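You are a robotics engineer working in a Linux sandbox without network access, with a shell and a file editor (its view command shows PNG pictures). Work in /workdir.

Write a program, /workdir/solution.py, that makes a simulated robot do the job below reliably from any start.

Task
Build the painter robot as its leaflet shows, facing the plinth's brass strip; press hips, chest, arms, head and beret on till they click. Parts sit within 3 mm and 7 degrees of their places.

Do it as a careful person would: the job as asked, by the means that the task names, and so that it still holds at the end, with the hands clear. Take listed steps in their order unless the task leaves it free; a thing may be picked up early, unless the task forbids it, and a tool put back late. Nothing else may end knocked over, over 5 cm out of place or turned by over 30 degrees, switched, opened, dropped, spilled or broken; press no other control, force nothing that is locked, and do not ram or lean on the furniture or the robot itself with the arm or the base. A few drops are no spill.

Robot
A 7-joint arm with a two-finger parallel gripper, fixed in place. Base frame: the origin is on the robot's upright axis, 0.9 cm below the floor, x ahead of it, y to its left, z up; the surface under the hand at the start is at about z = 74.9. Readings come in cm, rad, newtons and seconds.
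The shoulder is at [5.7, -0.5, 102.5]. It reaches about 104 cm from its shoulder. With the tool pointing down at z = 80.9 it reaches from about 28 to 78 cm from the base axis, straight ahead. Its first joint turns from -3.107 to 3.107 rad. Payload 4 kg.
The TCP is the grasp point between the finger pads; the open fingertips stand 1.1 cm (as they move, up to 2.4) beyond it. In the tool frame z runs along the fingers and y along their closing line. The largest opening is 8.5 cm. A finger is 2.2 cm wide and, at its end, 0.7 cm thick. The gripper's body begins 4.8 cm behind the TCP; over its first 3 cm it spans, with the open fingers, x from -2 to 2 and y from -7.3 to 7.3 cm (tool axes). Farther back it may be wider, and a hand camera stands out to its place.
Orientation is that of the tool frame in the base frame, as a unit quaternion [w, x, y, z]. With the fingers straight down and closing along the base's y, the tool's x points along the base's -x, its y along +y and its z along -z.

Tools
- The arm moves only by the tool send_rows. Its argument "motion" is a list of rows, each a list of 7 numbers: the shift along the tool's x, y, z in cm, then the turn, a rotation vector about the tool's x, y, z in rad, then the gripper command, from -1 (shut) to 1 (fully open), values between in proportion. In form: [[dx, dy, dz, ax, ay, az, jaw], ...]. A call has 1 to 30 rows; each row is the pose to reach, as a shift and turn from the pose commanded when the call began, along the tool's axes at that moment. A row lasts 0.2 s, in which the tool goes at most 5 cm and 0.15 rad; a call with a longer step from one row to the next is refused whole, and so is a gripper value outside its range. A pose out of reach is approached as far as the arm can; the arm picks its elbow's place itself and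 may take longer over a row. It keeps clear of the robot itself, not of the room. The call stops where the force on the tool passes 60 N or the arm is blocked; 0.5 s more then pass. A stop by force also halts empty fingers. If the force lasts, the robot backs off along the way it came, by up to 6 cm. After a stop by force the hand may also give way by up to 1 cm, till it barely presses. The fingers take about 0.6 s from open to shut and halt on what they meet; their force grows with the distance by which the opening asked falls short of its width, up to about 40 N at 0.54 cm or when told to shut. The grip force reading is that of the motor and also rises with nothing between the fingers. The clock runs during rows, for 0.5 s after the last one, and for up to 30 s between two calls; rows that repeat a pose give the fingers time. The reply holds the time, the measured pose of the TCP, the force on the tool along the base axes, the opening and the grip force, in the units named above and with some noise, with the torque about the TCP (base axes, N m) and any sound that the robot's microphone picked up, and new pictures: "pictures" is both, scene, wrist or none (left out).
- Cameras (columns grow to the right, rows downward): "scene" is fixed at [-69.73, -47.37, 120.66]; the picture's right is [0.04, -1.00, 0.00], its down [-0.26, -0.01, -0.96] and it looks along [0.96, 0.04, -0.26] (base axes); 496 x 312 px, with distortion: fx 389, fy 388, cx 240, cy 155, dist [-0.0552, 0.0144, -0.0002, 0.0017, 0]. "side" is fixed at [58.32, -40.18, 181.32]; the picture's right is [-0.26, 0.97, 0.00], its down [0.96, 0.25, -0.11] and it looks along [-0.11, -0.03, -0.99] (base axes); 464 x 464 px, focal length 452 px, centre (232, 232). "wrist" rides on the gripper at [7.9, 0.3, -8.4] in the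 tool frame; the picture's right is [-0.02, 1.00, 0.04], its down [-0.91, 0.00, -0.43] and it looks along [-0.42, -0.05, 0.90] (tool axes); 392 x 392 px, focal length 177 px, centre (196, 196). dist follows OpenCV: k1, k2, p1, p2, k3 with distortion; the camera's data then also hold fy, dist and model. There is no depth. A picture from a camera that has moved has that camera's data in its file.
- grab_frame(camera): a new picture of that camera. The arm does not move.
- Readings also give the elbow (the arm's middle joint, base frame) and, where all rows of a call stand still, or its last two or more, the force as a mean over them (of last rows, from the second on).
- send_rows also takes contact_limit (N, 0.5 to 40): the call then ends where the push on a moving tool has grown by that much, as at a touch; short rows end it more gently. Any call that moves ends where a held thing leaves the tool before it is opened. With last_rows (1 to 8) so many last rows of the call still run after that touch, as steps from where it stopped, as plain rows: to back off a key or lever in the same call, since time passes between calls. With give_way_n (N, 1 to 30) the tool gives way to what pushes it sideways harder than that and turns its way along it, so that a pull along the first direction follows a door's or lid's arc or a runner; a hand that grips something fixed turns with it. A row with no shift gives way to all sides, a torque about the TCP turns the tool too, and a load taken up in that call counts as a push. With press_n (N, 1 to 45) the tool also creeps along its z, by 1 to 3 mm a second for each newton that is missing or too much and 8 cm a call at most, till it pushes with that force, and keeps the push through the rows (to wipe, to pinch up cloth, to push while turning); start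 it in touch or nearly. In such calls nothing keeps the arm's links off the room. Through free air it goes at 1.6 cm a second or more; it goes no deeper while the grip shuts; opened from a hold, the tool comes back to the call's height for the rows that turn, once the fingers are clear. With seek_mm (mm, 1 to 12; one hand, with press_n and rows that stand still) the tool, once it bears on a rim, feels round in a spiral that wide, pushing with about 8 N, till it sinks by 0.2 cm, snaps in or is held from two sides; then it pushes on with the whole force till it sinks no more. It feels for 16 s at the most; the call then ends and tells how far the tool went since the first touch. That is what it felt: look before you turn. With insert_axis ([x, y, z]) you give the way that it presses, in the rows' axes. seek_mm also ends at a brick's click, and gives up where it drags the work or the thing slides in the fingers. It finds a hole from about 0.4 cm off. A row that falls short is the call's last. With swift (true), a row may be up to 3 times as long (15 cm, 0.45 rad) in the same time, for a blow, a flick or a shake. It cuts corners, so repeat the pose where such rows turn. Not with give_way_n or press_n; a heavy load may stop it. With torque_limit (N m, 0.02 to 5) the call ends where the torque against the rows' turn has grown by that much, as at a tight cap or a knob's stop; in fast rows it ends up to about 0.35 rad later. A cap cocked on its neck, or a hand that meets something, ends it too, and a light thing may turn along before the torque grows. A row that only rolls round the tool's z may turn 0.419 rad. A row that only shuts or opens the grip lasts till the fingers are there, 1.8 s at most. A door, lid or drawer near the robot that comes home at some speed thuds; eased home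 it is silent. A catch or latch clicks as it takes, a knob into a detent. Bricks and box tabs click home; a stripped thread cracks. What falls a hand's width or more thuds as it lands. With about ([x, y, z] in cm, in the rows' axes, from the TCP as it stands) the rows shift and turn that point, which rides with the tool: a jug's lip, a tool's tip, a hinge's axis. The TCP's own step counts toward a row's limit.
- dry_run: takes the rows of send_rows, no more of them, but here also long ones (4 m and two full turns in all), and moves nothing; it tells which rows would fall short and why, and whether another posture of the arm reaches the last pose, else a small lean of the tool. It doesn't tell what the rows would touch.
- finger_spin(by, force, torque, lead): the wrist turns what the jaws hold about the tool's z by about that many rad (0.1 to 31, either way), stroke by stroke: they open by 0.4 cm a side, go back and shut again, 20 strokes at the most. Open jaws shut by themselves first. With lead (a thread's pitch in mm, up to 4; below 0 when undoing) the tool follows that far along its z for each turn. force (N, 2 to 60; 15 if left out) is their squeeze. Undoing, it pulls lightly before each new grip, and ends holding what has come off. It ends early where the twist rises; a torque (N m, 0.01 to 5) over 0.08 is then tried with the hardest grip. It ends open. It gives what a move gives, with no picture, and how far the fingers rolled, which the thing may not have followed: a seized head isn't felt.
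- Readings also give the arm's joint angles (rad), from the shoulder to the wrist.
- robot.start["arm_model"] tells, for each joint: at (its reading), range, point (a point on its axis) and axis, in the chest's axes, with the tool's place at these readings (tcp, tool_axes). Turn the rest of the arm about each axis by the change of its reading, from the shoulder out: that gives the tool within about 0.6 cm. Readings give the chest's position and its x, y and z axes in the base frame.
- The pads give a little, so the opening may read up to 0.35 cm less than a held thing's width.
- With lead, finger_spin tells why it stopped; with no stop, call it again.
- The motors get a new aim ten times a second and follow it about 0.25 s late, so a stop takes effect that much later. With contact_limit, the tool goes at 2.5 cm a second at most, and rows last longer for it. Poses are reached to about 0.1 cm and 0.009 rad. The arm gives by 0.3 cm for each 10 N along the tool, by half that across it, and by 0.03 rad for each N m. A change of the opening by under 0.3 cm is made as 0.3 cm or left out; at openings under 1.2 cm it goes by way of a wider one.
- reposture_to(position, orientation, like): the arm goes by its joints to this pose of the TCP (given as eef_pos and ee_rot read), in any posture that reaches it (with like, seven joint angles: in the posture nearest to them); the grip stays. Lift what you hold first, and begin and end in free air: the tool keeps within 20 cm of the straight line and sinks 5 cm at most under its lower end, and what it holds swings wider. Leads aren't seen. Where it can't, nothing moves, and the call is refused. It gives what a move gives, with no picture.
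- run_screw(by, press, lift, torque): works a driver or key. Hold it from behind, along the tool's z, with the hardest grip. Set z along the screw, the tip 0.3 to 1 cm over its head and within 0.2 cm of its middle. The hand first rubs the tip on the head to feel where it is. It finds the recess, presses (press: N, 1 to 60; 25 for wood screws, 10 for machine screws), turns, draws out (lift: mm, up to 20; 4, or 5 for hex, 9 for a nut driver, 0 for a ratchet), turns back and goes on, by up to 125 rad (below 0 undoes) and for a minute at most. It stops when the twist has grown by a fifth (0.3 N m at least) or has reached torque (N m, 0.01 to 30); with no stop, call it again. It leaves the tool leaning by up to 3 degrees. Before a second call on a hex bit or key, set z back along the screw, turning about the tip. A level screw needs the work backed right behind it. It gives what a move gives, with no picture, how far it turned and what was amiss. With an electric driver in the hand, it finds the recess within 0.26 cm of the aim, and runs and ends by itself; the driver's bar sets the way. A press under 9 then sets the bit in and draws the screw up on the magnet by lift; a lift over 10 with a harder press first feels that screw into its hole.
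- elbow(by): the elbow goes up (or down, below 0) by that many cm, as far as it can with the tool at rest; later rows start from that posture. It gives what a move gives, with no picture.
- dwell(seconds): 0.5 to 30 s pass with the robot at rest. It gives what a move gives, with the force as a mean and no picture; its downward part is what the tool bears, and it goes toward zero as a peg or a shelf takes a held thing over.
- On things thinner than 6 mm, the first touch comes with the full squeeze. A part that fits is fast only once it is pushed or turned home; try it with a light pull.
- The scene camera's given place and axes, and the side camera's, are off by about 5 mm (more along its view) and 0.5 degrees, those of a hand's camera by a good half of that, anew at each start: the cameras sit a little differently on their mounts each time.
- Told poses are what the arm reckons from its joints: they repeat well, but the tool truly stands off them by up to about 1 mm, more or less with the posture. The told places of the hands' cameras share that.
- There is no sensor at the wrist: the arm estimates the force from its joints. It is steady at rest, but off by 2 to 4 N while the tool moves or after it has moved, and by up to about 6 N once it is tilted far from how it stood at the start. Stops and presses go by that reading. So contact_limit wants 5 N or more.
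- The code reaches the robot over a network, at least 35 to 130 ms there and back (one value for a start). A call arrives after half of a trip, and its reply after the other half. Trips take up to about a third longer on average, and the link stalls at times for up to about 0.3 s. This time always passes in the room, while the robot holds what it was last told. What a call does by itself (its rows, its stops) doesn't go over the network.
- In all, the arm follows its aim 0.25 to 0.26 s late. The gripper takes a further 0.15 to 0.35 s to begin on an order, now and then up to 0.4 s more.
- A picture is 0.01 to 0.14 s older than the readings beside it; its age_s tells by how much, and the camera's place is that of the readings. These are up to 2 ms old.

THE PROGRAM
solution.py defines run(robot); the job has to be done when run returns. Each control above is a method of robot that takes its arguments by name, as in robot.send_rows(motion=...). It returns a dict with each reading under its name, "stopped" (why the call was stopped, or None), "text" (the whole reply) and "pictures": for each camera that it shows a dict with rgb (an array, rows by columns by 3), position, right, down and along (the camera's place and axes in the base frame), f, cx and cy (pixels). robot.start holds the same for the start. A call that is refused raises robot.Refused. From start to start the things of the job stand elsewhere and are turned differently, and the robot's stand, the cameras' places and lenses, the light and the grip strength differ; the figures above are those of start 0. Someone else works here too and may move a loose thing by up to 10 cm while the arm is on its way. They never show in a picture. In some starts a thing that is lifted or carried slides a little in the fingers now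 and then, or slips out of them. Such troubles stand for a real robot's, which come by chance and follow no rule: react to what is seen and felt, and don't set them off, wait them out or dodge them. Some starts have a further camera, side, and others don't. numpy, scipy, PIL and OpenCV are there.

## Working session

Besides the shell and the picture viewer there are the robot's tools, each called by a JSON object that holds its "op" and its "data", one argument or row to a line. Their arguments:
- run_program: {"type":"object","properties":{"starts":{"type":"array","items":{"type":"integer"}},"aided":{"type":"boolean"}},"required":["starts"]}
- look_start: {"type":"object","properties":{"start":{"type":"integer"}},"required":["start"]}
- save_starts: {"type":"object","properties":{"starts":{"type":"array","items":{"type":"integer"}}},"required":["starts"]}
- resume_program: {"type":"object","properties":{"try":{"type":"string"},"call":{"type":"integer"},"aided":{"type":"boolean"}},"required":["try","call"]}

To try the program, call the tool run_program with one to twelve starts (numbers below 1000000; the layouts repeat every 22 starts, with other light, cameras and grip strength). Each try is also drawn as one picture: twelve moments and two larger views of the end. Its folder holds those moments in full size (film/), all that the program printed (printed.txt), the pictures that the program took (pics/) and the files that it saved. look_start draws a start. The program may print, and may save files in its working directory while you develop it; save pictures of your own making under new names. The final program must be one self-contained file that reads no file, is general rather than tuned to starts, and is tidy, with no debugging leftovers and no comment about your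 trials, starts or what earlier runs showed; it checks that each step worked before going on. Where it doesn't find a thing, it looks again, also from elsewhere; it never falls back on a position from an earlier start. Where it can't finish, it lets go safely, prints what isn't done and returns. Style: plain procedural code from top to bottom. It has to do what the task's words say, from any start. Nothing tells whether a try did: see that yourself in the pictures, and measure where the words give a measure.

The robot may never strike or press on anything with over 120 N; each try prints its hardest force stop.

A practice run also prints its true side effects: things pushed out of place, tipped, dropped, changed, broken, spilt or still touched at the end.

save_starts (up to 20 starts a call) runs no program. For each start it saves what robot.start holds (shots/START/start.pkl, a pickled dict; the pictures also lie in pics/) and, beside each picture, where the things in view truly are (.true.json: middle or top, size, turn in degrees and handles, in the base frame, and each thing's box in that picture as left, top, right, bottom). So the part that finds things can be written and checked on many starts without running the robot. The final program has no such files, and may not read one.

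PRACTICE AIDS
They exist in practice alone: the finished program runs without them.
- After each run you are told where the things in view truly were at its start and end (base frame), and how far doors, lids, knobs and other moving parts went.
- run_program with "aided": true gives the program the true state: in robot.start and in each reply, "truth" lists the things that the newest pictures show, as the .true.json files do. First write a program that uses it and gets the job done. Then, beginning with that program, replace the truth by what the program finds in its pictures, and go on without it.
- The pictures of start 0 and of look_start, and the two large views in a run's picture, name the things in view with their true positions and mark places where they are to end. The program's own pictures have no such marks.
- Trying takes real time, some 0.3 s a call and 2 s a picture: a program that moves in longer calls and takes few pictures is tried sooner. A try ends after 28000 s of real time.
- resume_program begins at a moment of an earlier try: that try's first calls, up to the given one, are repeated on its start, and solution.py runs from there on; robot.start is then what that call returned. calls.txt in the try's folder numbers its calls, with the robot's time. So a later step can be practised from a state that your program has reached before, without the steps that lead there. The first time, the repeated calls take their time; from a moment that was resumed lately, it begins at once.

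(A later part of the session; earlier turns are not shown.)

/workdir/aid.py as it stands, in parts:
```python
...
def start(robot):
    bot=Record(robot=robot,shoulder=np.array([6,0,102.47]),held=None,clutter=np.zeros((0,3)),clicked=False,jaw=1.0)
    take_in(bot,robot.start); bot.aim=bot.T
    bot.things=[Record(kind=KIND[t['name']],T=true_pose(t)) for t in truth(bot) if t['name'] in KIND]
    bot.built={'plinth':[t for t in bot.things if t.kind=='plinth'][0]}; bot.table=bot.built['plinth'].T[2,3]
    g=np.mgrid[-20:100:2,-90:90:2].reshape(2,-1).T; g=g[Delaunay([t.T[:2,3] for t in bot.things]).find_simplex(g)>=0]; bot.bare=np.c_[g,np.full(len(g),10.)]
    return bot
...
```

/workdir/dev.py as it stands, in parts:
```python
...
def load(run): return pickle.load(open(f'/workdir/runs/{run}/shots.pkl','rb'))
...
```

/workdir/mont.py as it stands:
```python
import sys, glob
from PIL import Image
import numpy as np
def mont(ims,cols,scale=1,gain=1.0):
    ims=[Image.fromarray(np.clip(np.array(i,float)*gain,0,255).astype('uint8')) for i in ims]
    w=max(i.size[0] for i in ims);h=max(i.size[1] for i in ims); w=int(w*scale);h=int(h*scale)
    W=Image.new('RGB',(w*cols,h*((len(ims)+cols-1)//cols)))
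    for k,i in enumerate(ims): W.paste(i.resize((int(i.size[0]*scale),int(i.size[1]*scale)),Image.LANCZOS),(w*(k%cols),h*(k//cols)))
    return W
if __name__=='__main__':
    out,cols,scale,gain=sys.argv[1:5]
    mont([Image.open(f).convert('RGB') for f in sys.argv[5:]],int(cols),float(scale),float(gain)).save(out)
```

```bash
cd /workdir && cat src/45_plan.py src/38_map.py; cat hooks.py lg.py tx.py
```

```text
# ---------------------------------------------------------------- choosing grips

REGRIP = 2.5
SPARE = np.where(hand_corners(1.0, 2.0)[:, 2] > 0, 0.17, 0.8)


def opening(width):
    return min(width + 1.2, 8.5)


def turns_alike(kind):
    """The ways to turn a part that leave it looking the same."""
    turns = [spin(Z, a) for a in np.arange(24 if kind in ROUND else 1) * PI / 12]
    if kind in EITHER_WAY_UP:
        turns += [pose(Z * EITHER_WAY_UP[kind], Y * PI) @ T for T in turns]
    return np.array(turns)


@functools.lru_cache(maxsize=None)
def grasps(kind):
    """All tool poses in a part's frame in which the jaws can hold it."""
    found = []
    for (point, axis, width, loose, seated), side, pitch in itertools.product(
            GRIPS[kind], (-1, 1), np.arange(36) * PI / 18):
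        ahead = Y if axis is Z else unit(axis * axis[2] - Z)
        frame = pose(point)
        frame[:3, :3] = np.c_[np.cross(side * axis, ahead), side * axis, ahead]
        wider = skin(kind)[abs((skin(kind) - point) @ axis) > width / 2 + 0.65]
        for depth, shift in [(1.4, 0), (0.9, 0), (0.5, 0), (0.28, 0), (0.3, 0.6), (0.3, -0.6),
                             (0.05, 0.6), (0.05, -0.6)]:
            G = frame @ spin(Y, pitch) @ pose((shift, 0, depth - tip_of(width)))
            if (room_for_hand(G, width, opening(width), skin(kind)) > 0
                    and room_for_hand(G, width, opening(width), wider) > 0.3):
                shallow = 0.9 * (1.5 - depth) + 0.6 * abs(shift)
                found.append((G, width, loose + shallow, seated + shallow,
                              apply(G, hand_corners(width, opening(width)))))
    G, width, loose, seated, corners = map(np.array, zip(*found))
    table = Record(G=G, width=width, loose=loose, seated=np.full(len(G), NEVER), corners=corners)
    for rest in rests(kind):
        number = from_above(table, rest.T @ turns_alike(kind), 0)[1]
        table.seated[number] = seated[number]
    return table


def from_above(table, poses, floor):
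    """Pairs of pose and grasp numbers with level jaws and the hand clear of a floor."""
    slant = np.einsum('sa,gab->sgb', poses[:, 2, :3], table.G[:, :3, 1:3])
    level = abs(slant[..., 0]) < abs(slant[..., 0]).min() + 0.1
    turn, number = np.nonzero(level & (slant[..., 1] < -0.55))
    heights = np.einsum('nca,na->nc', table.corners[number], poses[turn, 2, :3]) - SPARE
    clear = heights.min(1) + poses[turn, 2, 3] > floor
    return turn[clear], number[clear]


def handholds(bot, kind, T, rise, seated=False):
    """Grasp numbers, tool poses and costs with which the arm reaches a part at a pose."""
    table, alike = grasps(kind), T @ turns_alike(kind)
    floor = apply(T, skin(kind))[:, 2].min()
    turn, number = from_above(table, alike, floor if floor < bot.table + 1.5 else bot.table)
    tools = alike[turn] @ table.G[number]
    tilt = np.arccos(np.clip(-tools[:, 2, 2], -1, 1))
    cost = (table.seated if seated else table.loose)[number]
    if len(tools):
        cost += ((2.5 if seated else 1) * (tilt + 2 * tilt ** 2)
                 + np.maximum(strain(bot, tools), strain(bot, raised(tools, rise))))
    keep = np.isfinite(cost)
    return number[keep], tools[keep], cost[keep]


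def seat_holds(bot, step, seat):
    return handholds(bot, step.kind, raised(seat, step.slides), step.depth - step.slides + 1.2, True)


def crowding(bot, T, width, points):
    """The cost of the nearness of other things to the hand at a grasp."""
    gap = opening(width)
    room = min(room_for_arm(bot, T, width, gap, points),
               room_for_hand(raised(T, 3), width, gap, points))
    if room < 0:
        return np.inf
    doubt = max(2 - room_for_arm(bot, T, width, gap, bot.clutter), 0)
    return 0.8 * max(1.5 - room, 0) ** 2 + 60 * max(0.18 - room, 0) + doubt ** 2


def free_spots(bot, thing):
    """A few bare places on the table, within easy reach, where a part may be set down."""
    others = np.r_[surroundings(bot, thing)[::5], bot.clutter]
    spots = bot.bare[:, :2]
    room = np.array([(norm(others[:, :2] - spot, axis=1) - 0.4 * (others[:, 2] - bot.table)).min()
                     for spot in spots])
    size = norm(skin(thing.kind) - centre_of(thing.kind), axis=1).max()
    merit = (np.minimum(room, size + 7) + np.minimum(bot.bare[:, 2], size + 2)
             - 0.02 * (norm(spots - bot.shoulder[:2], axis=1) - 50) ** 2
             - 0.03 * norm(spots - thing.T[:2, 3], axis=1))
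    chosen = []
    for k in np.argsort(-merit):
        if len(chosen) < 4 and merit[k] > merit.max() - 7 and all(
                norm(spots[k] - spot) > 6 for spot, _ in chosen):
            chosen.append((spots[k], 0.15 * (merit.max() - merit[k])))
    return chosen


def rise_to_free(bot, thing):
    """How far a part must be lifted to be well off the table, and off any peg."""
    points = surroundings(bot, thing)
    peg = points[norm(points[:, :2] - thing.T[:2, 3], axis=1) < 0.8, 2].max(initial=0)
    bottom = apply(thing.T, skin(thing.kind))[:, 2].min()
    return np.clip(max(peg + 1.2, bot.table + 4) - bottom, 1.2, 9.5)


def plan_grip(bot, thing, step):
    """The first carry of the cheapest chain of carries that ends with a part on its seat."""
    kind, points = thing.kind, surroundings(bot, thing)
    holds = [handholds(bot, kind, thing.T, rise_to_free(bot, thing)),
             seat_holds(bot, step, seat_of(bot, step))]
    for failed in bot.failed_grips:
        holds[0][2][:] += [2.0 * (apart(tool, failed) < 3) for tool in holds[0][1]]
    plan = cheapest_chain(bot, kind, holds, points)
    if not plan or plan.cost > 2 * REGRIP:
        for (spot, toll), rest, k in itertools.product(free_spots(bot, thing), rests(kind),
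                                                      range(12)):
            if not (k and kind in ROUND and abs(rest.T[2, 2]) > 0.99):
                lying = pose([*spot, bot.table], Z * (bearing(bot, spot) + k * PI / 6)) @ rest.T
                number, tools, cost = handholds(bot, kind, lying, 4)
                holds.append((number, tools, cost + (REGRIP + toll + 12 * (not rest.firm)) / 2))
        plan = cheapest_chain(bot, kind, holds, points)
    if not plan and lean_of(thing.T) > 0.5:
        plan = plan_tumble(bot, thing, holds[0], points)
    if not plan:
        raise Trouble('no grip on the %s leads to its place' % step.name)
    return plan


def cheapest_chain(bot, kind, holds, points):
    """Searches from place 0 to place 1, checking for room only where the search leads."""
    table = grasps(kind)
    number, tools, cost = map(np.concatenate, zip(*holds))
    place = np.repeat(np.arange(len(holds)), [len(hold[0]) for hold in holds])
    checked = np.zeros(len(cost), bool)

    def spread(source):
        lying, held = np.full(len(holds), np.inf), np.full(len(table.G), np.inf)
        lying[source] = 0
        for _ in range(5):
            np.minimum.at(held, number, lying[place] + cost)
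            np.minimum.at(lying, place, held[number] + cost)
        return lying, held

    for _ in range(120):
        (to_lying, to_held), (from_lying, from_held) = spread(0), spread(1)
        if np.isinf(to_lying[1]):
            break
        through = cost + np.minimum(to_lying[place] + from_held[number],
                                    to_held[number] + from_lying[place])
        if checked[through < to_lying[1] + 1e-6].all():
            first = np.where(place == 0, cost + from_held[number], np.inf).argmin()
            second = np.where(number == number[first], cost + from_lying[place], np.inf).argmin()
            hold = inv(table.G[number[first]])
            return Record(tool=tools[first], hold=hold, width=table.width[number[first]],
                          goal=tools[second] @ hold, final=place[second] == 1, cost=to_lying[1])
        through[checked] = np.inf
        for k in np.argsort(through)[:min(60, np.isfinite(through).sum())]:
            cost[k] += crowding(bot, tools[k], table.width[number[k]], points)
            checked[k] = True
    return None


def releases(kind, hold, width):
    """Costs and tool poses for letting go of a part low over the origin, the upright ones first."""
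    found = []
    for pitch in np.arange(-16, 17) * PI / 36:
        tool = DOWN @ spin(Y, pitch)
        part = apply(tool @ hold, skin(kind))[:, 2].min()
        hand = (apply(tool, hand_corners(width, opening(width)))[:, 2] - SPARE).min()
        if part - hand < 3.5:
            found.append((0.5 * max(part - hand, 0) + 4 * lean_of(tool @ hold),
                          raised(tool, -min(part, hand))))
    return sorted(found, key=lambda release: release[0])


def place_aside(bot, thing, hold, width):
    """Where to let go of a part over the bare table, as nearly upright as the hand can turn it."""
    points, least, goal = surroundings(bot, thing), np.inf, None
    for (cost, tool), (spot, toll), k in itertools.product(releases(thing.kind, hold, width),
                                                          free_spots(bot, thing), range(12)):
        if 5 * cost + toll < least:
            tool = pose([*spot, bot.table], Z * k * PI / 6) @ tool
            cost = (5 * cost + toll + max(strain(bot, tool), strain(bot, raised(tool, 4)))
                    + crowding(bot, tool, width, points))
            if cost < least:
                least, goal = cost, tool @ hold
    if goal is None:
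        raise Trouble('there is no room to set the %s down' % thing.kind)
    return goal


def plan_tumble(bot, thing, holds, points):
    """A carry that tips a part so far that it settles on another side."""
    table, (number, tools, cost) = grasps(thing.kind), holds
    ends = {n: releases(thing.kind, inv(table.G[n]), table.width[n])[0][0] for n in set(number)}
    for k in np.argsort(cost + [5 * ends[n] for n in number]):
        hold, width = inv(table.G[number[k]]), table.width[number[k]]
        if crowding(bot, tools[k], width, points) < 8:
            return Record(tool=tools[k], hold=hold, width=width, final=False, cost=cost[k],
                          goal=place_aside(bot, thing, hold, width))
    return None


def seat_of(bot, step):
    """Where a step's part belongs, going by the part that carries it."""
    below = next((other.seat for other in STEPS if other.name == step.onto), np.eye(4))
    return bot.built[step.onto].T @ inv(below) @ step.seat

# ---------------------------------------------------------------- the table and its clutter

MAP_REACH = 115


def table_white(views):
    """The colour of the table: that of the bright, nearly grey pixels beside the teal parts."""
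    samples = []
    for view in views:
        hue, saturation, value = cv2.split(cv2.cvtColor(view.rgb.astype(np.float32),
                                                        cv2.COLOR_RGB2HSV))
        teal = ndimage.binary_erosion((abs(hue - 185) < 45) & (saturation > 0.45) & (value > 25))
        near = ndimage.distance_transform_edt(~teal) + (0 if teal.any() else np.inf)
        samples.append(view.rgb[(near > 6) & (near < 20) & (saturation < 0.45) & ~view.blocked])
    samples = np.concatenate(samples)
    if len(samples) < 100:
        samples = np.concatenate([view.rgb[~view.blocked] for view in views])
    return np.median(samples[samples.sum(1) >= np.percentile(samples.sum(1), 30)], axis=0)


def hull_of(mask):
    filled = np.zeros(mask.shape, np.uint8)
    if mask.any():
        cv2.fillConvexPoly(filled, cv2.convexHull(np.argwhere(mask)[:, ::-1].astype(np.int32)), 1)
    return filled > 0


def wide_areas(mask):
    labels, _ = ndimage.label(mask)
    return mask & (np.bincount(labels.ravel()) > 80)[labels]


def in_range(view, points):
    row, column, shown = pixels_at(view, points, view.blocked)
    return row, column, shown & (norm(points - view.T[:3, 3], axis=-1) < 72)


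def plain_cells(grid, views, things):
    """For each cell of the table's plane: the share of views that show something there, and
    its colour. Things already known count as bare table."""
    seen, marked, shade = np.zeros(grid.shape[:2]), 0, 0
    for view in views:
        row, column, shown = in_range(view, grid)
        known = cover(view, bodies_of(things), 5)
        soft = cv2.GaussianBlur(view.shade, (0, 0), 1.2)
        rough = cv2.morphologyEx(np.log(soft + 0.1), cv2.MORPH_GRADIENT, np.ones((5, 5))).max(2)
        seen += shown
        marked += shown & (((rough > 0.16) | (soft.max(2) < 0.35)) & ~known)[row, column]
        shade += np.where(known[..., None], 1, soft)[row, column] * shown[..., None]
    return np.where(seen, marked, 1) / np.maximum(seen, 1), shade / np.maximum(seen, 1)[..., None]


def bench_tops(bot, grid, marked, shade):
    """The bare cells of the plinth's table, and of it and its neighbour, behind the front edge."""
    taken = ndimage.binary_propagation(marked > 0.6, mask=ndimage.binary_opening(marked > 0))
    bare = ndimage.binary_opening(~taken & (shade.max(2) > 0.55))
    grey = wide_areas(bare & (shade.min(2) > 0.87 * shade.max(2)))
    wood = wide_areas(bare & (shade[..., 2] < 0.78 * shade[..., 0]) & (shade[..., 0] > 0.75))
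    away = norm(grid - bot.plinth.T[:3, 3], axis=2)
    joined = ndimage.binary_dilation(grey, iterations=2)
    near = grey & ndimage.binary_propagation(away < 12, mask=joined & (away < 40))
    ways = np.array([spin(Z, angle)[:3, 0] for angle in np.arange(0, 2 * PI, 0.02)])
    edges = np.percentile(grid[near | wood | (away < 4)] @ ways.T, 0.5, axis=0)
    behind = grid @ ways[edges.argmax()] > edges.max() - 2
    grey &= ndimage.binary_propagation(near, mask=joined & behind)
    return grey, grey | (wood & behind)


def map_table(bot, views):
    """Finds the bare table, how high anything unknown on it can be, and spots worth a look."""
    steps = np.arange(-MAP_REACH, MAP_REACH + 1)
    grid = np.stack(np.meshgrid(steps, steps, [bot.table], indexing='ij'), -1)[:, :, 0]
    marked, shade = plain_cells(grid, views, bot.things)
    grey, ground = bench_tops(bot, grid, marked, shade)
    benches = ndimage.binary_erosion(hull_of(ground), iterations=2)
    height, standing = np.zeros(marked.shape), benches & ~ground
    bulky = ndimage.binary_opening(standing & (marked > 0.3), iterations=3)
    for level in np.arange(1, 30, 2):
        height[standing] = level
        standing |= ndimage.binary_dilation(standing, iterations=2) & bulky
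        points, free = grid[standing] + Z * level, False
        for view in views:
            behind = on_plane(view, project(view, points)[0], bot.table)
            free |= ground[cell_of(behind)] & in_range(view, behind)[2]
        standing[standing] = ~free
    coarse = ndimage.maximum_filter(height, 2)[::2, ::2]
    below = ndimage.minimum_filter(coarse, 3)
    bot.clutter = np.concatenate([
        grid[::2, ::2][(coarse == level) | ((coarse > level) & (below < level))] + Z * level
        for level in np.arange(1, 30, 2)])
    room = ndimage.distance_transform_edt(grey)[::2, ::2]
    bot.bare = np.c_[grid[::2, ::2, :2][room > 2], room[room > 2]]
    bot.yard = ((ndimage.distance_transform_edt(~hull_of(grey)) < 12)
                & (ndimage.minimum_filter(height, 9) < 16))
    blobs, _ = ndimage.label(benches & (marked > 0.6))
    bot.leads = [grid[blobs == k + 1].mean(0) for k, window in enumerate(ndimage.find_objects(blobs))
                 if 1 < min(blobs[window].shape) and max(blobs[window].shape) < 16]
    LOG(keep=dict(marked=marked, shade=shade, ground=ground, grey=grey, height=height))


def cell_of(points):
    cells = np.clip(np.round(points[..., :2]).astype(int) + MAP_REACH, 0, 2 * MAP_REACH)
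    return cells[..., 0], cells[..., 1]

import pickle, time, copy, traceback
_txt=open('texts.txt','w'); _log=open('log.txt','w'); _views=[]; _truth={}; _offs=[]; _t0=time.time(); _calls=[0]
KIND={'maquette plinth':'plinth','robot boot':'boot','robot leg':'leg','ribbed waist ring':'ring','robot collar':'collar','tiny paint pot':'pot','tiny paintbrush':'brush','robot hip block':'hips','robot chest':'chest','robot arm with a fist':'fist','robot arm with a flat hand':'palm','robot head':'head','robot beret':'beret','brush stand':'stand'}
def _mid(k):
    p=np.concatenate([s.points for s in SOLIDS[k]]); lo,hi=p.min(0),p.max(0); lo[2]=0; return (lo+hi)/2
def LOG(*a,keep=None):
    if keep and 'view' in keep:
        v,b=keep['view'],keep['bot']
        with open('views.pkl','ab') as f: pickle.dump(dict(pic=b.pictures['wrist'],truth=_truth.get('now'),call=_calls[0],bot={k:x for k,x in vars(b).items() if k not in('robot','pictures')}),f)
        _views.append(1)
    elif keep and 'off' in keep: _offs.append((norm(keep['off'][:3,3]),norm(turn_of(keep['off']))))
    elif not keep: print(*a,'#%d'%(len(_views)-1),file=_log,flush=True)
def CMP(*things):
    out=[]
    for th in things:
        c=apply(th.T,_mid(th.kind)); ts=[t for t in (_truth.get('now') or [] if len(things)==1 else _truth.get('all',[])) if KIND.get(t['name'])==th.kind]
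        s='%s q%.2f'%(th.kind,th.quality)
        if ts:
            t=min(ts,key=lambda t:norm(t['centre']-c)); d=c-t['centre']
            dy=0 if th.kind in ROUND else wrap(np.degrees(np.arctan2(th.T[1,0],th.T[0,0]))-t['yaw'],360); dt=np.degrees(lean_of(th.T))-t['tilt']
            if len(things)==1 or norm(d)>0.7 or abs(dy)>15 or 15<abs(dt)<165: s+=' E(%.2f %.2f %.2f y%.0f t%.0f)'%(*d,dy,dt)
        out.append(s)
    return ', '.join(out)
_take_in=take_in
def take_in(bot,reply):
    _calls[0]+=1
    if reply.get('pictures') and reply.get('truth') is not None: _truth['now']=reply['truth']; _truth['all']=_truth.get('all',[])[-600:]+reply['truth']
    _take_in(bot,reply)
    h=[l for l in bot.text.splitlines() if l.startswith('heard')]
    if h: LOG('  ',h[0][:60])
    _txt.write('%d %s\n'%(_calls[0]-1,bot.text.replace('\n',' | '))); _txt.flush()
_run=run
def run(robot):
    try: _run(robot)
    except Exception: print(traceback.format_exc()[-900:])
    LOG('end real %.0f cpu %.0f calls %d'%(time.time()-_t0,time.process_time(),_calls[0]),np.percentile(_offs,[50,90],axis=0).round(3).tolist())
import sys,re
o=''
for l in open('/workdir/runs/%s/log.txt'%sys.argv[1]):
    if len(sys.argv)>2 and not re.search(sys.argv[2],l): continue
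    l=re.sub(r' +',' ',l.strip()).replace('[ ','[').replace(' ]',']')
    l=re.sub(r'(?<![\d.])0\.(\d)',r'.\1',l); l=re.sub(r'-?(?<![\d.])0\.(?!\d)','0',l)
    if not re.match('==|held|inspect|TROUB|found|confirm',l): l=re.sub(r' #-?\d+$','',l)
    o+=('\n' if l.startswith('==') else ' | ')+l
print(o)
import sys,re
L=open('/workdir/runs/%s/texts.txt'%sys.argv[1]).read().splitlines()
for l in L[int(sys.argv[2]):int(sys.argv[3])+1]:
    print(' '.join(re.sub(r'^(eef_pos|force|finger_gap): ','',p).replace(', ',' ')[:170] for p in l.split(' | ') if not re.match('ee_rot|ft_torque|gripper_force|joint angles|elbow|joints allow|chest',p)))
```

```bash
cd /workdir && python lg.py 023_start47; head -c 5000 runs/023_start47/texts.txt
```

```text
 | off [-.2 3.75 -.04] [-.038 -.004 .096] [2.667 -.159 .632 1.866 .152 1.063 -.155] | off [-.22 3.8 -.06] [-.037 -.003 .096] [2.667 -.161 .634 1.866 .15 1.063 -.155] | off [-.22 3.8 -.05] [-.037 -.003 .096] [2.667 -.161 .634 1.866 .15 1.063 -.155] | TROUBLE the arm did not reach a pose [-6.6 34.7 35.] #7 | TROUBLE a move was refused: it found no way there; nothing moved [-6.6 34.8 37.9] #7 | TROUBLE a move was refused: it found no way there; nothing moved [-6.6 34.7 39.3] #7 | TROUBLE a move was refused: it found no way there; nothing moved [-6.6 34.7 39.3] #7 | TROUBLE a move was refused: it found no way there; nothing moved [-6.6 34.7 39.3] #7 | TROUBLE a move was refused: it found no way there; nothing moved [-6.6 34.7 39.3] #7 | TROUBLE a move was refused: it found no way there; nothing moved [-6.6 34.7 39.3] #7 | TROUBLE a move was refused: it found no way there; nothing moved [-6.6 34.7 39.3] #7 | TROUBLE a move was refused: it found no way there; nothing moved [-6.6 34.7 39.3] #7 | TROUBLE a move was refused: it found no way there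; nothing moved [-6.6 34.7 39.3] #7 | TROUBLE a move was refused: it found no way there; nothing moved [-6.6 34.7 39.3] #7 | TROUBLE a move was refused: it found no way there; nothing moved [-6.6 34.7 39.3] #7 | off [3.48 -.03 .05] [-.002 -.003 -.001] [2.632 -.185 .571 1.754 .157 1.203 -.164] | off [3.49 -.04 .05] [-.002 -.003 -.001] [2.632 -.185 .572 1.752 .157 1.203 -.164] | off [3.49 -.04 .05] [-.002 -.003 -.001] [2.632 -.185 .572 1.754 .157 1.203 -.164] | end real 39 cpu 1 calls 47 [[.159, .005], [3.789, .103]]
0 time: 0.0 | eef_pos: [45.9, 28.65, 100.38] | ee_rot: [0.0, 0.0, 1.0, 0.0] | force: [0.0, 0.0, 0.0] | ft_torque: [0.0, 0.0, 0.0] | finger_gap: 8.51 | gripper_force: 0.1 | joint angles: [0.475, 0.48, -0.232, 1.381, 0.112, 1.293, 2.429] | elbow: [23.39, 8.3, 139.9] | chest position: [0.01, -0.0, 102.49] | chest axes: [[1.0, 0.0004, 0.0], [-0.0004, 1.0, 0.0], [0.0, 0.0, 1.0]]
1 time: 1.7 | eef_pos: [45.83, 28.61, 111.97] | ee_rot: [0.0, -0.001, 1.0, 0.0] | force: [0.2, -0.4, 0.0] | ft_torque: [0.1, 0.01, -0.16] | finger_gap: 8.51 | gripper_force: 0.0 | joint angles: [0.482, 0.449, -0.253, 1.058, 0.11, 1.646, 2.442] | elbow: [22.3, 7.9, 140.51] | joints allow a turn about the tool's z of: [5.934, -0.698] | chest position: [0.01, -0.0, 102.49] | chest axes: [[1.0, 0.0, 0.0], [0.0, 1.0, 0.0], [0.0, 0.0, 1.0]]
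2 time: 9.5 | eef_pos: [36.07, 21.61, 110.92] | ee_rot: [-0.053, 0.938, 0.3, 0.165] | force: [2.0, -1.2, 0.9] | ft_torque: [0.25, 0.3, 0.11] | finger_gap: 8.51 | gripper_force: 0.1 | joint angles: [0.546, -0.11, -0.063, 1.817, -0.012, 1.087, 0.012] | elbow: [2.29, -2.91, 144.31] | chest position: [0.01, -0.0, 102.49] | chest axes: [[1.0, 0.0, 0.0], [0.0, 1.0, 0.0], [0.0, 0.0, 1.0]]
3 time: 13.4 | eef_pos: [32.54, -25.98, 109.82] | ee_rot: [0.064, 0.911, -0.373, 0.163] | force: [2.1, 0.9, 0.1] | ft_torque: [-0.03, 0.3, -0.15] | finger_gap: 8.51 | gripper_force: 0.0 | joint angles: [-0.054, -0.155, 0.62, 1.868, 0.134, 1.054, -0.136] | elbow: [-0.2, -0.29, 144.09] | joints allow a turn about the tool's z of: [2.967, -4.363] | chest position: [0.01, -0.0, 102.49] | chest axes: [[1.0, 0.0, 0.0], [0.0, 1.0, 0.0], [0.0, 0.0, 1.0]]
4 time: 14.2 | eef_pos: [32.59, -25.99, 109.84] | ee_rot: [0.064, 0.911, -0.373, 0.162] | force: [1.4, 0.3, 0.1] | mean force: [1.46, 0.47, 0.12] | ft_torque: [0.11, 0.28, -0.15] | finger_gap: 8.51 | gripper_force: 0.0 | joint angles: [-0.054, -0.154, 0.618, 1.866, 0.136, 1.054, -0.138] | elbow: [-0.08, -0.3, 144.08] | joints allow a turn about the tool's z of: [2.967, -4.363] | chest position: [0.01, -0.0, 102.49] | chest axes: [[1.0, 0.0, 0.0], [0.0, 1.0, 0.0], [0.0, 0.0, 1.0]]
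5 time: 15.9 | eef_pos: [39.81, -15.26, 109.88] | ee_rot: [0.04, 0.963, -0.207, 0.17] | force: [2.2, -1.7, -0.2] | ft_torque: [0.39, 0.09, 0.03] | finger_gap: 8.51 | gripper_force: 0.1 | joint angles: [0.091, -0.134, 0.443, 1.862, 0.099, 1.054, -0.101] | elbow: [0.7, -1.1, 144.2] | joints allow a turn about the tool's z of: [2.967, -4.363] | chest position: [0.01, -0.0, 102.49] | chest axes: [[1.0, 0.0, 0.0], [0.0, 1.0, 0.0], [0.0, 0.0, 1.0]]
6 time: 16.7 | eef_pos: [39.77, -15.31, 109.89] | ee_rot: [0.039, 0.962, -0.209, 0.17] | force: [2.2, -1.8, -0.2] | mean force: [2.06, -1.83, -0.25] | ft_torque: [0.38, 0.12, 0.02] | finger_gap: 8.51 | gripper_force: 0.1 | joint angles: [0.091, -0.134, 0.445, 1.862, 0.098, 1.052, -0.098] | elbow: [0.7, -1.1, 144.2] | joints allow a turn about the tool's z of: [2.967, -4.363] | chest position: [0.01, -0.0, 102.49] | chest axes: [[1.0, 0.0, 0.0], [0.0, 1.0, 0.0], [0.0, 0.0, 1.0]]
7 time: 18.4 | eef_pos: [42.91, -2.79, 109.89] | ee_rot: [0.004, 0.984, -0.036, 0.174] | force: [2.1, -1.8, 0.5] | ft_torque: [0.37, 0.15, 0.04] | finger_gap: 8.51 | gripper_force: 0.1 | joint angles: [0.234, -0.122, 0.278, 1.857, 0.044, 1.052, -0.042] | elbow: [1.31, -1.69, 144.31] | joints allow a turn about the tool's z of: [2.967, -4.363] | chest position: [0.01, -0.0, 102.49] | chest axes: [[1.0, 0.0, 0.0], [0.0, 1.0, 0.0], [0.0, 0.0, 1.0]]
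8 time: 19.2 | eef_pos: [42.91, -2.89, 109.9] | ee_rot: [0.005, 0.984, -0.037, 0.174] | force: [2.4, -1.6, 0.1] | mean force: [2.33, -1.6, 0.13] | ft_torque: [0.39, 0.26, 0.06] | finger_gap: 8.51 | gripper_force: 0.1 | joint angles: [0.234, -0.12, 0.278, 1.857, 0.045, 1.052, -0.042] | elbow: [1.31, -1.69, 144.31] | joints allow a turn about the tool's z of: [2.967, -4.363] | chest position: [0.01, -0.0, 102.49] | chest axes: [[1.0, 0.0, 0.0], [0.0, 1.0, 0.0], [0.0, 0.0, 1.0]]
9 time: 20.9 | eef_pos: [41.62, 9.98, 109.92] | ee_rot: [-0.024, 0.976, 0.135, 0.172] | force: [2.0, -1.1, 0.5] | ft_torque: [0.35, 0.28, 0.15] | finger_gap: 8.51 | gripper_force: 0.1 | joint angles: [0.38, -0.112, 0.101, 1.852, 0.012, 1.052, -0.007] | elbow: [1.89, -2.2, 144.31] | joints allow a turn about the tool's z of: [3.142, -3.142] | chest position: [0.01, 0.01, 102.49] | chest axes: [[1.0, 0.0, 0.0], [0.0, 1.0, 0.0], [0.0, 0.0, 1.0]]
10 time: 21.7 | eef_pos: [41.62, 9.95, 109.92] | ee_rot: [-0.025, 0.976, 0.134, 0.172] | force: [1.9, -1.0, 0.5] | mean force: [1.8, -1.07, 0.6] | ft_torque: [0.29, 0.28, 0.15] | finger_gap: 8.51 | gripper_force: 0.0 | joint angles: [0.379, -0.113, 0.101, 1.852, 0.01, 1.052, -0.007] | elbow: [1.89, -2.2, 144.31] | joints allow a turn about the tool's z of: [3.142, -3.142] | chest position: [0.01, -0.0, 102.49] | chest axes: [[1.0, 0.0, 0.0], [0.0, 1.0, 0.0], [0.0, 0.0, 1.0]]
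11 time: 23.5 | eef_pos: [36.07, 21.55, 109.9] | ee_rot: [-0.053, 0.937, 0.
```

```bash
cd /workdir && grep -h "  off" runs/023_start*/log.txt | wc -l; for s in 49 53 59 62 77 48 52 61 46; do echo $s; grep -h "  off\|TROUBLE" runs/023_start$s/log.txt | sed 's/  */ /g' | awk '{ if (length($0)>0) print }' | head -16; done
```

```text
87
49
 off [ 0.25 -0.04 -0.07] [-0.002 0.004 0.001] [-1.408 -0.175 0.703 1.864 0.18 1.063 -0.185] #-1
 off [-0.08 -0.17 -0.08] [-0.002 0.001 -0.002] [-1.07 -0.138 0.408 1.864 0.089 1.054 -0.094] #1
 off [-0.09 -0.07 -0.17] [0. 0.005 0.001] [-0.476 -0.113 -0.279 1.847 -0.052 1.051 0.059] #5
 off [ 0.04 0.03 -0.19] [ 0.002 0.002 -0. ] [-2.56 0.445 -0.251 1.251 0.133 1.155 -0.089] #156
 off [-0.11 0.02 0.24] [-0.007 -0.003 0.002] [-1.813 1.143 -0.36 0.726 0.347 1.016 -0.009] #157
 off [ -1.73 -13.66 -0.68] [ 0.083 0.006 -0.265] [-3.06 -0.632 -1.581 1.515 -0.831 1.374 0.709] #183
 off [ -1.67 -13.52 -0.61] [ 0.083 0.006 -0.265] [-3.065 -0.632 -1.585 1.515 -0.831 1.372 0.712] #183
 off [ -1.62 -13.37 -0.71] [ 0.074 0.011 -0.259] [-3.06 -0.634 -1.578 1.515 -0.829 1.368 0.707] #183
 TROUBLE the arm did not reach a pose [ 42.2 -34.5 34.2] #183
53
 TROUBLE the chest slipped from the fingers [ 38. -30.3 27.9] #95
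 off [-0.1 -2.76 -0.15] [ 0.006 0.002 -0.045] [-3.06 -0.86 -1.491 1.208 -1.101 1.627 0.681] #116
 off [-0.06 -2.75 -0.22] [ 0.008 0.002 -0.046] [-3.063 -0.859 -1.494 1.204 -1.1 1.628 0.681] #116
 off [-0.1 -2.65 -0.22] [ 0.011 0.012 -0.047] [-3.058 -0.857 -1.491 1.216 -1.103 1.618 0.689] #116
 TROUBLE the arm did not reach a pose [ 55.6 -29.9 34.2] #116
 TROUBLE no grip on the collar leads to its place [ 48.1 -31.2 10.4] #196
 TROUBLE the arm stopped in row 22: the force on the tool passed its limit at 60 N (the readings are from after the stop); the commanded pose is now the measured one [ 59. -30.3 18.3] #202
 off [-0.71 -9.04 -0.26] [ 0.057 0.005 -0.17 ] [-3.061 -0.634 -1.569 1.485 -0.833 1.408 0.698] #258
 off [-0.59 -8.96 -0.31] [ 0.047 0.007 -0.172] [-3.056 -0.635 -1.564 1.484 -0.829 1.403 0.7 ] #258
 off [-0.57 -8.72 -0.32] [ 0.048 0.009 -0.171] [-3.061 -0.634 -1.564 1.485 -0.829 1.403 0.703] #258
 TROUBLE the arm did not reach a pose [ 42.5 -34.4 34.1] #258
 off [-0.84 -8.26 -0.33] [ 0.047 0.008 -0.152] [-3.061 -0.675 -1.494 1.496 -0.881 1.447 0.733] #311
 off [-0.81 -8.24 -0.29] [ 0.045 0.007 -0.155] [-3.061 -0.646 -1.538 1.496 -0.845 1.414 0.709] #311
 off [-0.83 -8.07 -0.34] [ 0.045 0.007 -0.155] [-3.063 -0.656 -1.518 1.496 -0.859 1.428 0.724] #311
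 TROUBLE the arm did not reach a pose [ 41.8 -34.6 34.1] #311
 off [-0.09 0.02 0.26] [-0. -0. -0.001] [-0.012 1.112 0.052 0.939 0.796 0.977 -1.686] #336
59
 off [-0.22 0.06 0.22] [ 0.003 -0.005 0.002] [-0.511 -0.164 0.656 1.873 0.148 1.058 -0.152] #-1
 TROUBLE the leg slipped from the fingers [77.5 -5.8 30.7] #45
 off [ 0.02 0.04 -0.38] [-0.004 -0.014 0.006] [-0.724 0.71 -0.042 1.66 0.052 0.782 0.45 ] #107
 off [ 0.06 0.02 -0.43] [-0.007 -0.009 -0.004] [-0.723 0.707 -0.038 1.667 0.052 0.775 0.459] #119
 off [-0.09 -0.12 0.41] [ 0.006 0.008 -0.002] [-0.798 0.712 -0.091 1.784 0.012 0.572 0.52 ] #120
 TROUBLE the plinth is not where it was [54.6 -5.9 28.7] #185
 off [-0.21 0.03 0.02] [ 0.003 -0.005 0.003] [-0.702 0.75 -0.04 1.655 0.038 0.744 0.117] #185
 off [ 0.01 -0.07 -0.33] [ 0.009 0.001 -0.01 ] [-0.627 0.735 0.126 1.618 -0.129 0.796 0.061] #192
 off [ 0.02 -0.03 -0.3 ] [ 0.003 0.009 -0.003] [-0.621 0.731 0.129 1.628 -0.127 0.78 0.052] #192
 off [ 0.02 0.03 -0.27] [0.007 0.003 0.001] [-0.625 0.735 0.127 1.621 -0.131 0.791 0.054] #192
 TROUBLE the arm did not reach a pose [ 44.8 -32.5 6.3] #192
 off [-0.13 -0.37 0.03] [ 0.004 -0.006 -0.006] [-0.778 0.698 0.093 1.618 -0.086 0.836 0.215] #196
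 off [ 0.24 -0.19 0.06] [0.009 0.003 0.008] [-0.241 0.651 0.606 1.859 -0.504 0.782 -1.389] #197
 off [-0.08 -0.38 0.12] [ 0.005 -0.004 -0.006] [-0.81 0.923 0.225 1.126 -0.204 1.117 0.244] #202
 off [ 0.28 -0.2 -0.01] [ 0.002 -0.001 0.007] [-0.407 0.862 0.663 1.417 -0.567 1.056 -1.426] #203
 TROUBLE the plinth is not where it was [54.6 -5.8 28.6] #229
62
 off [-0.27 0.22 0.16] [ 0.003 -0.003 0.004] [-0.363 -0.164 0.634 1.874 0.147 1.058 -0.148] #-1
 TROUBLE the ring slipped from the fingers [ 59.8 -19.4 19.2] #75
 TROUBLE the chest slipped from the fingers [ 45. -11.5 6.7] #100
 off [-0.52 0.23 0.12] [0.022 0.009 0.003] [-3.061 -1.306 -1.717 0.874 -1.133 1.871 -0.668] #113
 off [-0.44 0.28 0.03] [ 0.014 0.014 -0.003] [-3.056 -1.382 -1.517 0.864 -1.304 1.97 -0.634] #113
 off [-0.45 0.17 0.12] [ 0.014 0.014 -0.003] [-3.06 -1.4 -1.473 0.857 -1.344 1.995 -0.634] #113
 TROUBLE the arm did not reach a pose [ 60.8 -15.3 11. ] #113
 off [-0.24 0.06 0.1 ] [ 0.005 0.012 -0.001] [-2.417 -0.583 -0.74 2.023 -0.661 1.344 0.902] #113
 off [-0.91 0.31 0.11] [ 0.002 0.006 -0.098] [-3.06 -1.429 -1.396 0.853 -1.414 2.047 -0.536] #117
 off [-0.88 0.32 0.06] [ 0.006 0.009 -0.082] [-3.056 -1.429 -1.395 0.86 -1.412 2.042 -0.55 ] #117
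 off [-0.77 0.3 0.1 ] [ 0.007 0.004 -0.063] [-3.061 -1.429 -1.398 0.857 -1.415 2.044 -0.567] #117
 TROUBLE the arm did not reach a pose [ 60.7 -15. 11.1] #117
 off [-0.93 0.3 0.06] [ 0.005 0.006 -0.101] [-3.06 -1.431 -1.393 0.855 -1.419 2.047 -0.534] #121
 off [-0.84 0.28 0.02] [ 0.009 0.009 -0.081] [-3.058 -1.429 -1.391 0.859 -1.417 2.044 -0.55 ] #121
 off [-0.82 0.34 0.17] [ 0.001 0.004 -0.064] [-3.063 -1.433 -1.395 0.852 -1.417 2.049 -0.571] #121
 TROUBLE the arm did not reach a pose [ 60.6 -15. 11.1] #121
77
 off [ 0. -0.07 -0.24] [-0. 0.004 -0.004] [-0.553 1.014 0.077 0.749 0.019 1.216 -0.461] #48
 TROUBLE the hips has moved [ 40. -49. 7.4] #71
 off [ 0.04 -0.05 0.24] [ 0. 0. -0.002] [-0.73 0.93 -0.511 0.583 0.424 1.454 -0.096] #161
48
 TROUBLE the chest slipped from the fingers [ 58.7 -10.2 12.6] #89
 TROUBLE the collar slipped from the fingers [ 53.4 -29.6 26.1] #128
52
61
 off [ 0.17 -0.08 0.11] [ 0.003 -0.004 -0.005] [-1.731 -0.161 0.691 1.861 0.154 1.065 -0.152] #-1
46
 off [ 0.05 -0. -0.26] [-0.003 0.001 0.003] [-0.531 0.724 -0.164 0.883 0.105 1.536 1.077] #136
 off [ 0.06 -0. -0.29] [-0. 0.001 -0.002] [-0.443 0.55 0.084 1.354 -0.044 1.229 -0.361] #144
```

```bash
cd /workdir && sed -n '17,24p' runs/023_start47/texts.txt | cut -c1-700 | sed 's/| chest position.*1.0\]\]//'; python - <<'E'
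import pickle
s=pickle.load(open('/workdir/shots/3/start.pkl','rb'))
m=s['arm_model']
print(m)
E
```

```text
16 time: 29.2 | eef_pos: [15.05, 35.84, 109.9] | ee_rot: [-0.107, 0.776, 0.606, 0.138] | force: [3.4, -1.7, 1.3] | mean force: [3.3, -1.69, 1.35] | ft_torque: [0.26, 0.41, 0.18] | finger_gap: 8.51 | gripper_force: 0.1 | joint angles: [0.906, -0.11, -0.36, 1.843, -0.065, 1.051, 0.079] | elbow: [3.51, -4.21, 144.29] | joints allow a turn about the tool's z of: [3.491, -2.967] 
17 time: 31.0 | eef_pos: [2.22, 36.79, 109.92] | ee_rot: [-0.128, 0.661, 0.73, 0.117] | force: [1.0, -1.2, -0.5] | ft_torque: [0.3, -0.02, 0.04] | finger_gap: 8.51 | gripper_force: 0.1 | joint angles: [1.047, -0.113, -0.539, 1.834, -0.094, 1.058, 0.108] | elbow: [3.97, -4.7, 144.2] | joints allow a turn about the tool's z of: [3.316, -2.967] 
18 time: 31.7 | eef_pos: [2.22, 36.75, 109.89] | ee_rot: [-0.128, 0.662, 0.73, 0.116] | force: [1.5, -1.6, -0.4] | mean force: [1.45, -1.49, -0.35] | ft_torque: [0.35, 0.07, 0.09] | finger_gap: 8.51 | gripper_force: 0.1 | joint angles: [1.047, -0.113, -0.538, 1.836, -0.096, 1.058, 0.11] | elbow: [3.97, -4.7, 144.2] | joints allow a turn about the tool's z of: [3.316, -2.967] 
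19 time: 36.4 | eef_pos: [-6.69, 34.74, 109.87] | ee_rot: [-0.14, 0.565, 0.807, 0.1] | force: [1.0, -0.3, 1.5] | ft_torque: [0.07, 0.09, -0.05] | finger_gap: 8.51 | gripper_force: 0.1 | joint angles: [2.667, -0.159, 0.632, 1.866, 0.152, 1.063, -0.155] | elbow: [11.91, -2.3, 144.1] | out of reach, approached as far as the arm can: row 5 (row 5: the arm would meet the robot's body; short by 2.7 cm and 0.07 rad) | joints allow a turn about the tool's z of: [0.0, -3.316] 
20 time: 37.2 | eef_pos: [-6.64, 34.74, 109.88] | ee_rot: [-0.141, 0.565, 0.807, 0.1] | force: [1.2, -0.1, 1.7] | ft_torque: [0.05, 0.11, -0.03] | finger_gap: 8.51 | gripper_force: 0.2 | joint angles: [2.667, -0.161, 0.634, 1.866, 0.15, 1.063, -0.155] | elbow: [12.0, -2.3, 144.08] | out of reach, approached as far as the arm can: row 1 (row 1: the arm would meet the robot's body; short by 0.5 cm and 0.017 rad) | joints allow a turn about the tool's z of: [0.0, -3.316] 
21 time: 37.9 | eef_pos: [-6.64, 34.74, 109.87] | ee_rot: [-0.141, 0.565, 0.807, 0.1] | force: [1.1, -0.2, 1.6] | ft_torque: [0.05, 0.11, -0.04] | finger_gap: 8.51 | gripper_force: 0.0 | joint angles: [2.667, -0.161, 0.634, 1.866, 0.15, 1.063, -0.155] | elbow: [12.0, -2.3, 144.08] | out of reach, approached as far as the arm can: row 1 (row 1: the arm would meet the robot's body; short by 0.5 cm and 0.017 rad) | joints allow a turn about the tool's z of: [0.0, -3.316] 
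22 time: 39.8 | eef_pos: [-6.63, 34.77, 112.88] | ee_rot: [-0.141, 0.565, 0.807, 0.1] | force: [0.4, -0.8, -0.7] | ft_torque: [0.16, 0.06, -0.08] | finger_gap: 8.51 | gripper_force: 0.0 | joint angles: [2.642, -0.166, 0.599, 1.777, 0.147, 1.161, -0.148] | elbow: [12.11, -2.59, 143.98] | joints allow a turn about the tool's z of: [0.873, -3.316] 
23 time: 40.6 | eef_pos: [-6.64, 34.76, 112.85] | ee_rot: [-0.141, 0.565, 0.807, 0.1] | force: [0.3, -1.0, -0.9] | mean force: [0.32, -0.95, -0.81] | ft_torque: [0.17, 0.03, -0.08] | finger_gap: 8.51 | gripper_force: 0.1 | joint angles: [2.642, -0.166, 0.599, 1.777, 0.147, 1.161, -0.148] | elbow: [12.11, -2.59, 143.98] | joints allow a turn about the tool's z of: [0.873, -3.316] 
{'at': [-0.01868, 0.344, 0.64001, 1.53362, -0.20857, 1.33343, -2.46074], 'range': [[-3.05433, 3.05433], [-2.19911, 2.19911], [-3.05433, 3.05433], [0.03491, 2.53073], [-3.05433, 3.05433], [-2.04204, 2.04204], [-3.05433, 3.05433]], 'point': [[6.0, 0.0, -12.84], [5.99, -0.54, 0.0], [13.07, -1.31, 19.81], [20.53, -0.93, 39.48], [36.65, -13.16, 34.45], [44.67, -19.62, 31.96], [44.68, -19.61, 15.21]], 'axis': [[0.0, 0.0, 1.0], [0.0186, 0.9998, 0.0], [-0.3371, 0.0063, -0.9414], [0.5771, 0.7914, -0.2014], [-0.7559, 0.611, 0.2352], [0.6286, 0.7777, -0.0002], [0.0002, 0.0001, 1.0]], 'slides': [False, False, False, False, False, False, False], 'tcp': [44.68, -19.61, 1.01], 'tool_axes': [[-1.0, -0.0011, 0.0002], [-0.0011, 1.0, -0.0001], [-0.0002, -0.0001, -1.0]]}
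```

```bash
cd /workdir && cat dev.py; ls; ls shots
```

```text
import glob as _g, json, pickle, time, sys
_src=sorted(_g.glob('/workdir/src/*.py'))
for _f in _src: exec(compile(open(_f).read(),_f,'exec'))
from mont import mont
KIND={'maquette plinth':'plinth','robot boot':'boot','robot leg':'leg','ribbed waist ring':'ring','robot collar':'collar','tiny paint pot':'pot','tiny paintbrush':'brush','robot hip block':'hips','robot chest':'chest','robot arm with a fist':'fist','robot arm with a flat hand':'palm','robot head':'head','robot beret':'beret','brush stand':'stand'}
def true_pose(t):
    k=KIND[t['name']]; p=np.concatenate([s.points for s in SOLIDS[k]]); lo,hi=p.min(0),p.max(0); lo[2]=0
    return pose(t['centre'])@spin(Z,np.radians(t['yaw']))@spin(X,np.radians(t['tilt']))@pose(-(lo+hi)/2)
def layout(s):
    th={}
    for f in sorted(_g.glob(f'/workdir/shots/{s%22}/pics/*.true.json')):
        for t in json.load(open(f))['things']: th[(t['name'],tuple(t['centre']))]=t
    return list(th.values())
def load(run): return pickle.load(open(f'/workdir/runs/{run}/shots.pkl','rb'))
def draw(v,bodies,s=2,gamma=0.6):
    im=cv2.resize((255*(v.rgb/255.)**gamma).astype('uint8'),None,fx=s,fy=s,interpolation=cv2.INTER_CUBIC)
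    for sol,T in bodies:
        for p in sol:
            px,d=project(v,apply(T,p.points))
            if d.min()<0.5: continue
            h=cv2.convexHull(((px+0.5)*s-0.5).astype(np.float32))
            cv2.polylines(im,[np.round(h*8).astype(np.int32)],True,(0,255,0),1,cv2.LINE_AA,3)
    return im
def tool_T(r):
    q=r['ee_rot']; return pose(r['eef_pos'],Rotation.from_quat([q[1],q[2],q[3],q[0]]).as_rotvec())
def shot_view(c): return as_view(c,tool_T(c['read']),c['read']['finger_gap'])
def compare(found,truth):
    out=[];used=set()
    for t in truth:
        k=KIND.get(t['name'])
        if not k: continue
        T=true_pose(t); c=[(norm(place_of(f)-apply(T,centre_of(k))),i) for i,f in enumerate(found) if f.kind==k]
        if not c or min(c)[0]>2.5: out.append('MISS-'+k); continue
        d,i=min(c); used.add(i); f=found[i]; a=min(norm(turn_of(inv(T)@f.T@S)) for S in turns_alike(k))
        out.append('%s %.2f'%(k[:3],f.quality)+(' ANG%.0f'%np.degrees(a) if a>0.2 else '')+(' D%.1f'%d if d>0.8 else ''))
    return ', '.join(out+['FALSE-%s %.2f %s'%(f.kind,f.quality,f.T[:2,3].round()) for i,f in enumerate(found) if i not in used])
KEEP={}
def LOG(*a,keep=None):
    if keep: KEEP.update(keep)
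    else: print(*a)
def survey_of(s):
    S=load('007_start%d'%s); cs=[c for c in S if c['tag'][0] in('in','out')]
    th={}
    for c in cs:
        for t in c['truth']: th[(t['name'],tuple(t['centre']))]=t
    th=list(th.values()); tz=[t for t in th if 'plinth' in t['name']][0]['foot_top_z'][0]
    return S,[shot_view(c) for c in cs],th,tz
def CMP(*a): return ''
def recs(run):
    out=[]
    with open('/workdir/runs/%s/views.pkl'%run,'rb') as f:
        while True:
            try: out.append(pickle.load(f))
            except EOFError: return out
def rec_view(r,eye=None):
    b=Record(**r['bot']); v=as_view(r['pic'],b.T,b.gap); v.T=v.told@(b.eye if eye is None else eye); return develop(v,b.white),b
np.set_printoptions(precision=2,suppress=True,linewidth=200)
__pycache__
aid.py
col.py
dev.py
e.py
ed.py
exp1.py
fitgeo.py
geo.py
hooks.py
lay.py
lay2.py
lay3.py
lg.py
lib0.py
lib1.py
mk.py
mont.py
pics
runs
shots
solution.py
src
src_019
src_020
start0
t.py
tdet.py
tmap.py
touches.sh
tplan.py
trest.py
tx.py
v.py
v1.py
x1.py
0
1
10
11
12
13
14
15
16
17
18
19
2
20
21
3
4
5
6
7
8
9
```

```bash
cd /workdir && ls runs/023_start47 runs/023_start47/film | head -40; ls runs | tail -30
```

```text
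runs/023_start47:
calls.txt
film
film.png
log.txt
pics
printed.txt
solution.py
texts.txt
views.pkl

runs/023_start47/film:
00_0s.png
01_9s.png
02_16s.png
03_21s.png
04_26s.png
05_31s.png
06_36s.png
07_42s.png
08_47s.png
09_53s.png
10_58s.png
11_59s.png
018_start22
018_start3
019_start13
019_start20
019_start22
019_start33
019_start38
019_start42
020_start45
020_start50
020_start51
020_start54
020_start55
020_start56
020_start58
020_start60
020_start63
020_start65
021_start54
022_start54
023_start46
023_start47
023_start48
023_start49
023_start52
023_start53
023_start59
023_start61
023_start62
023_start77
```

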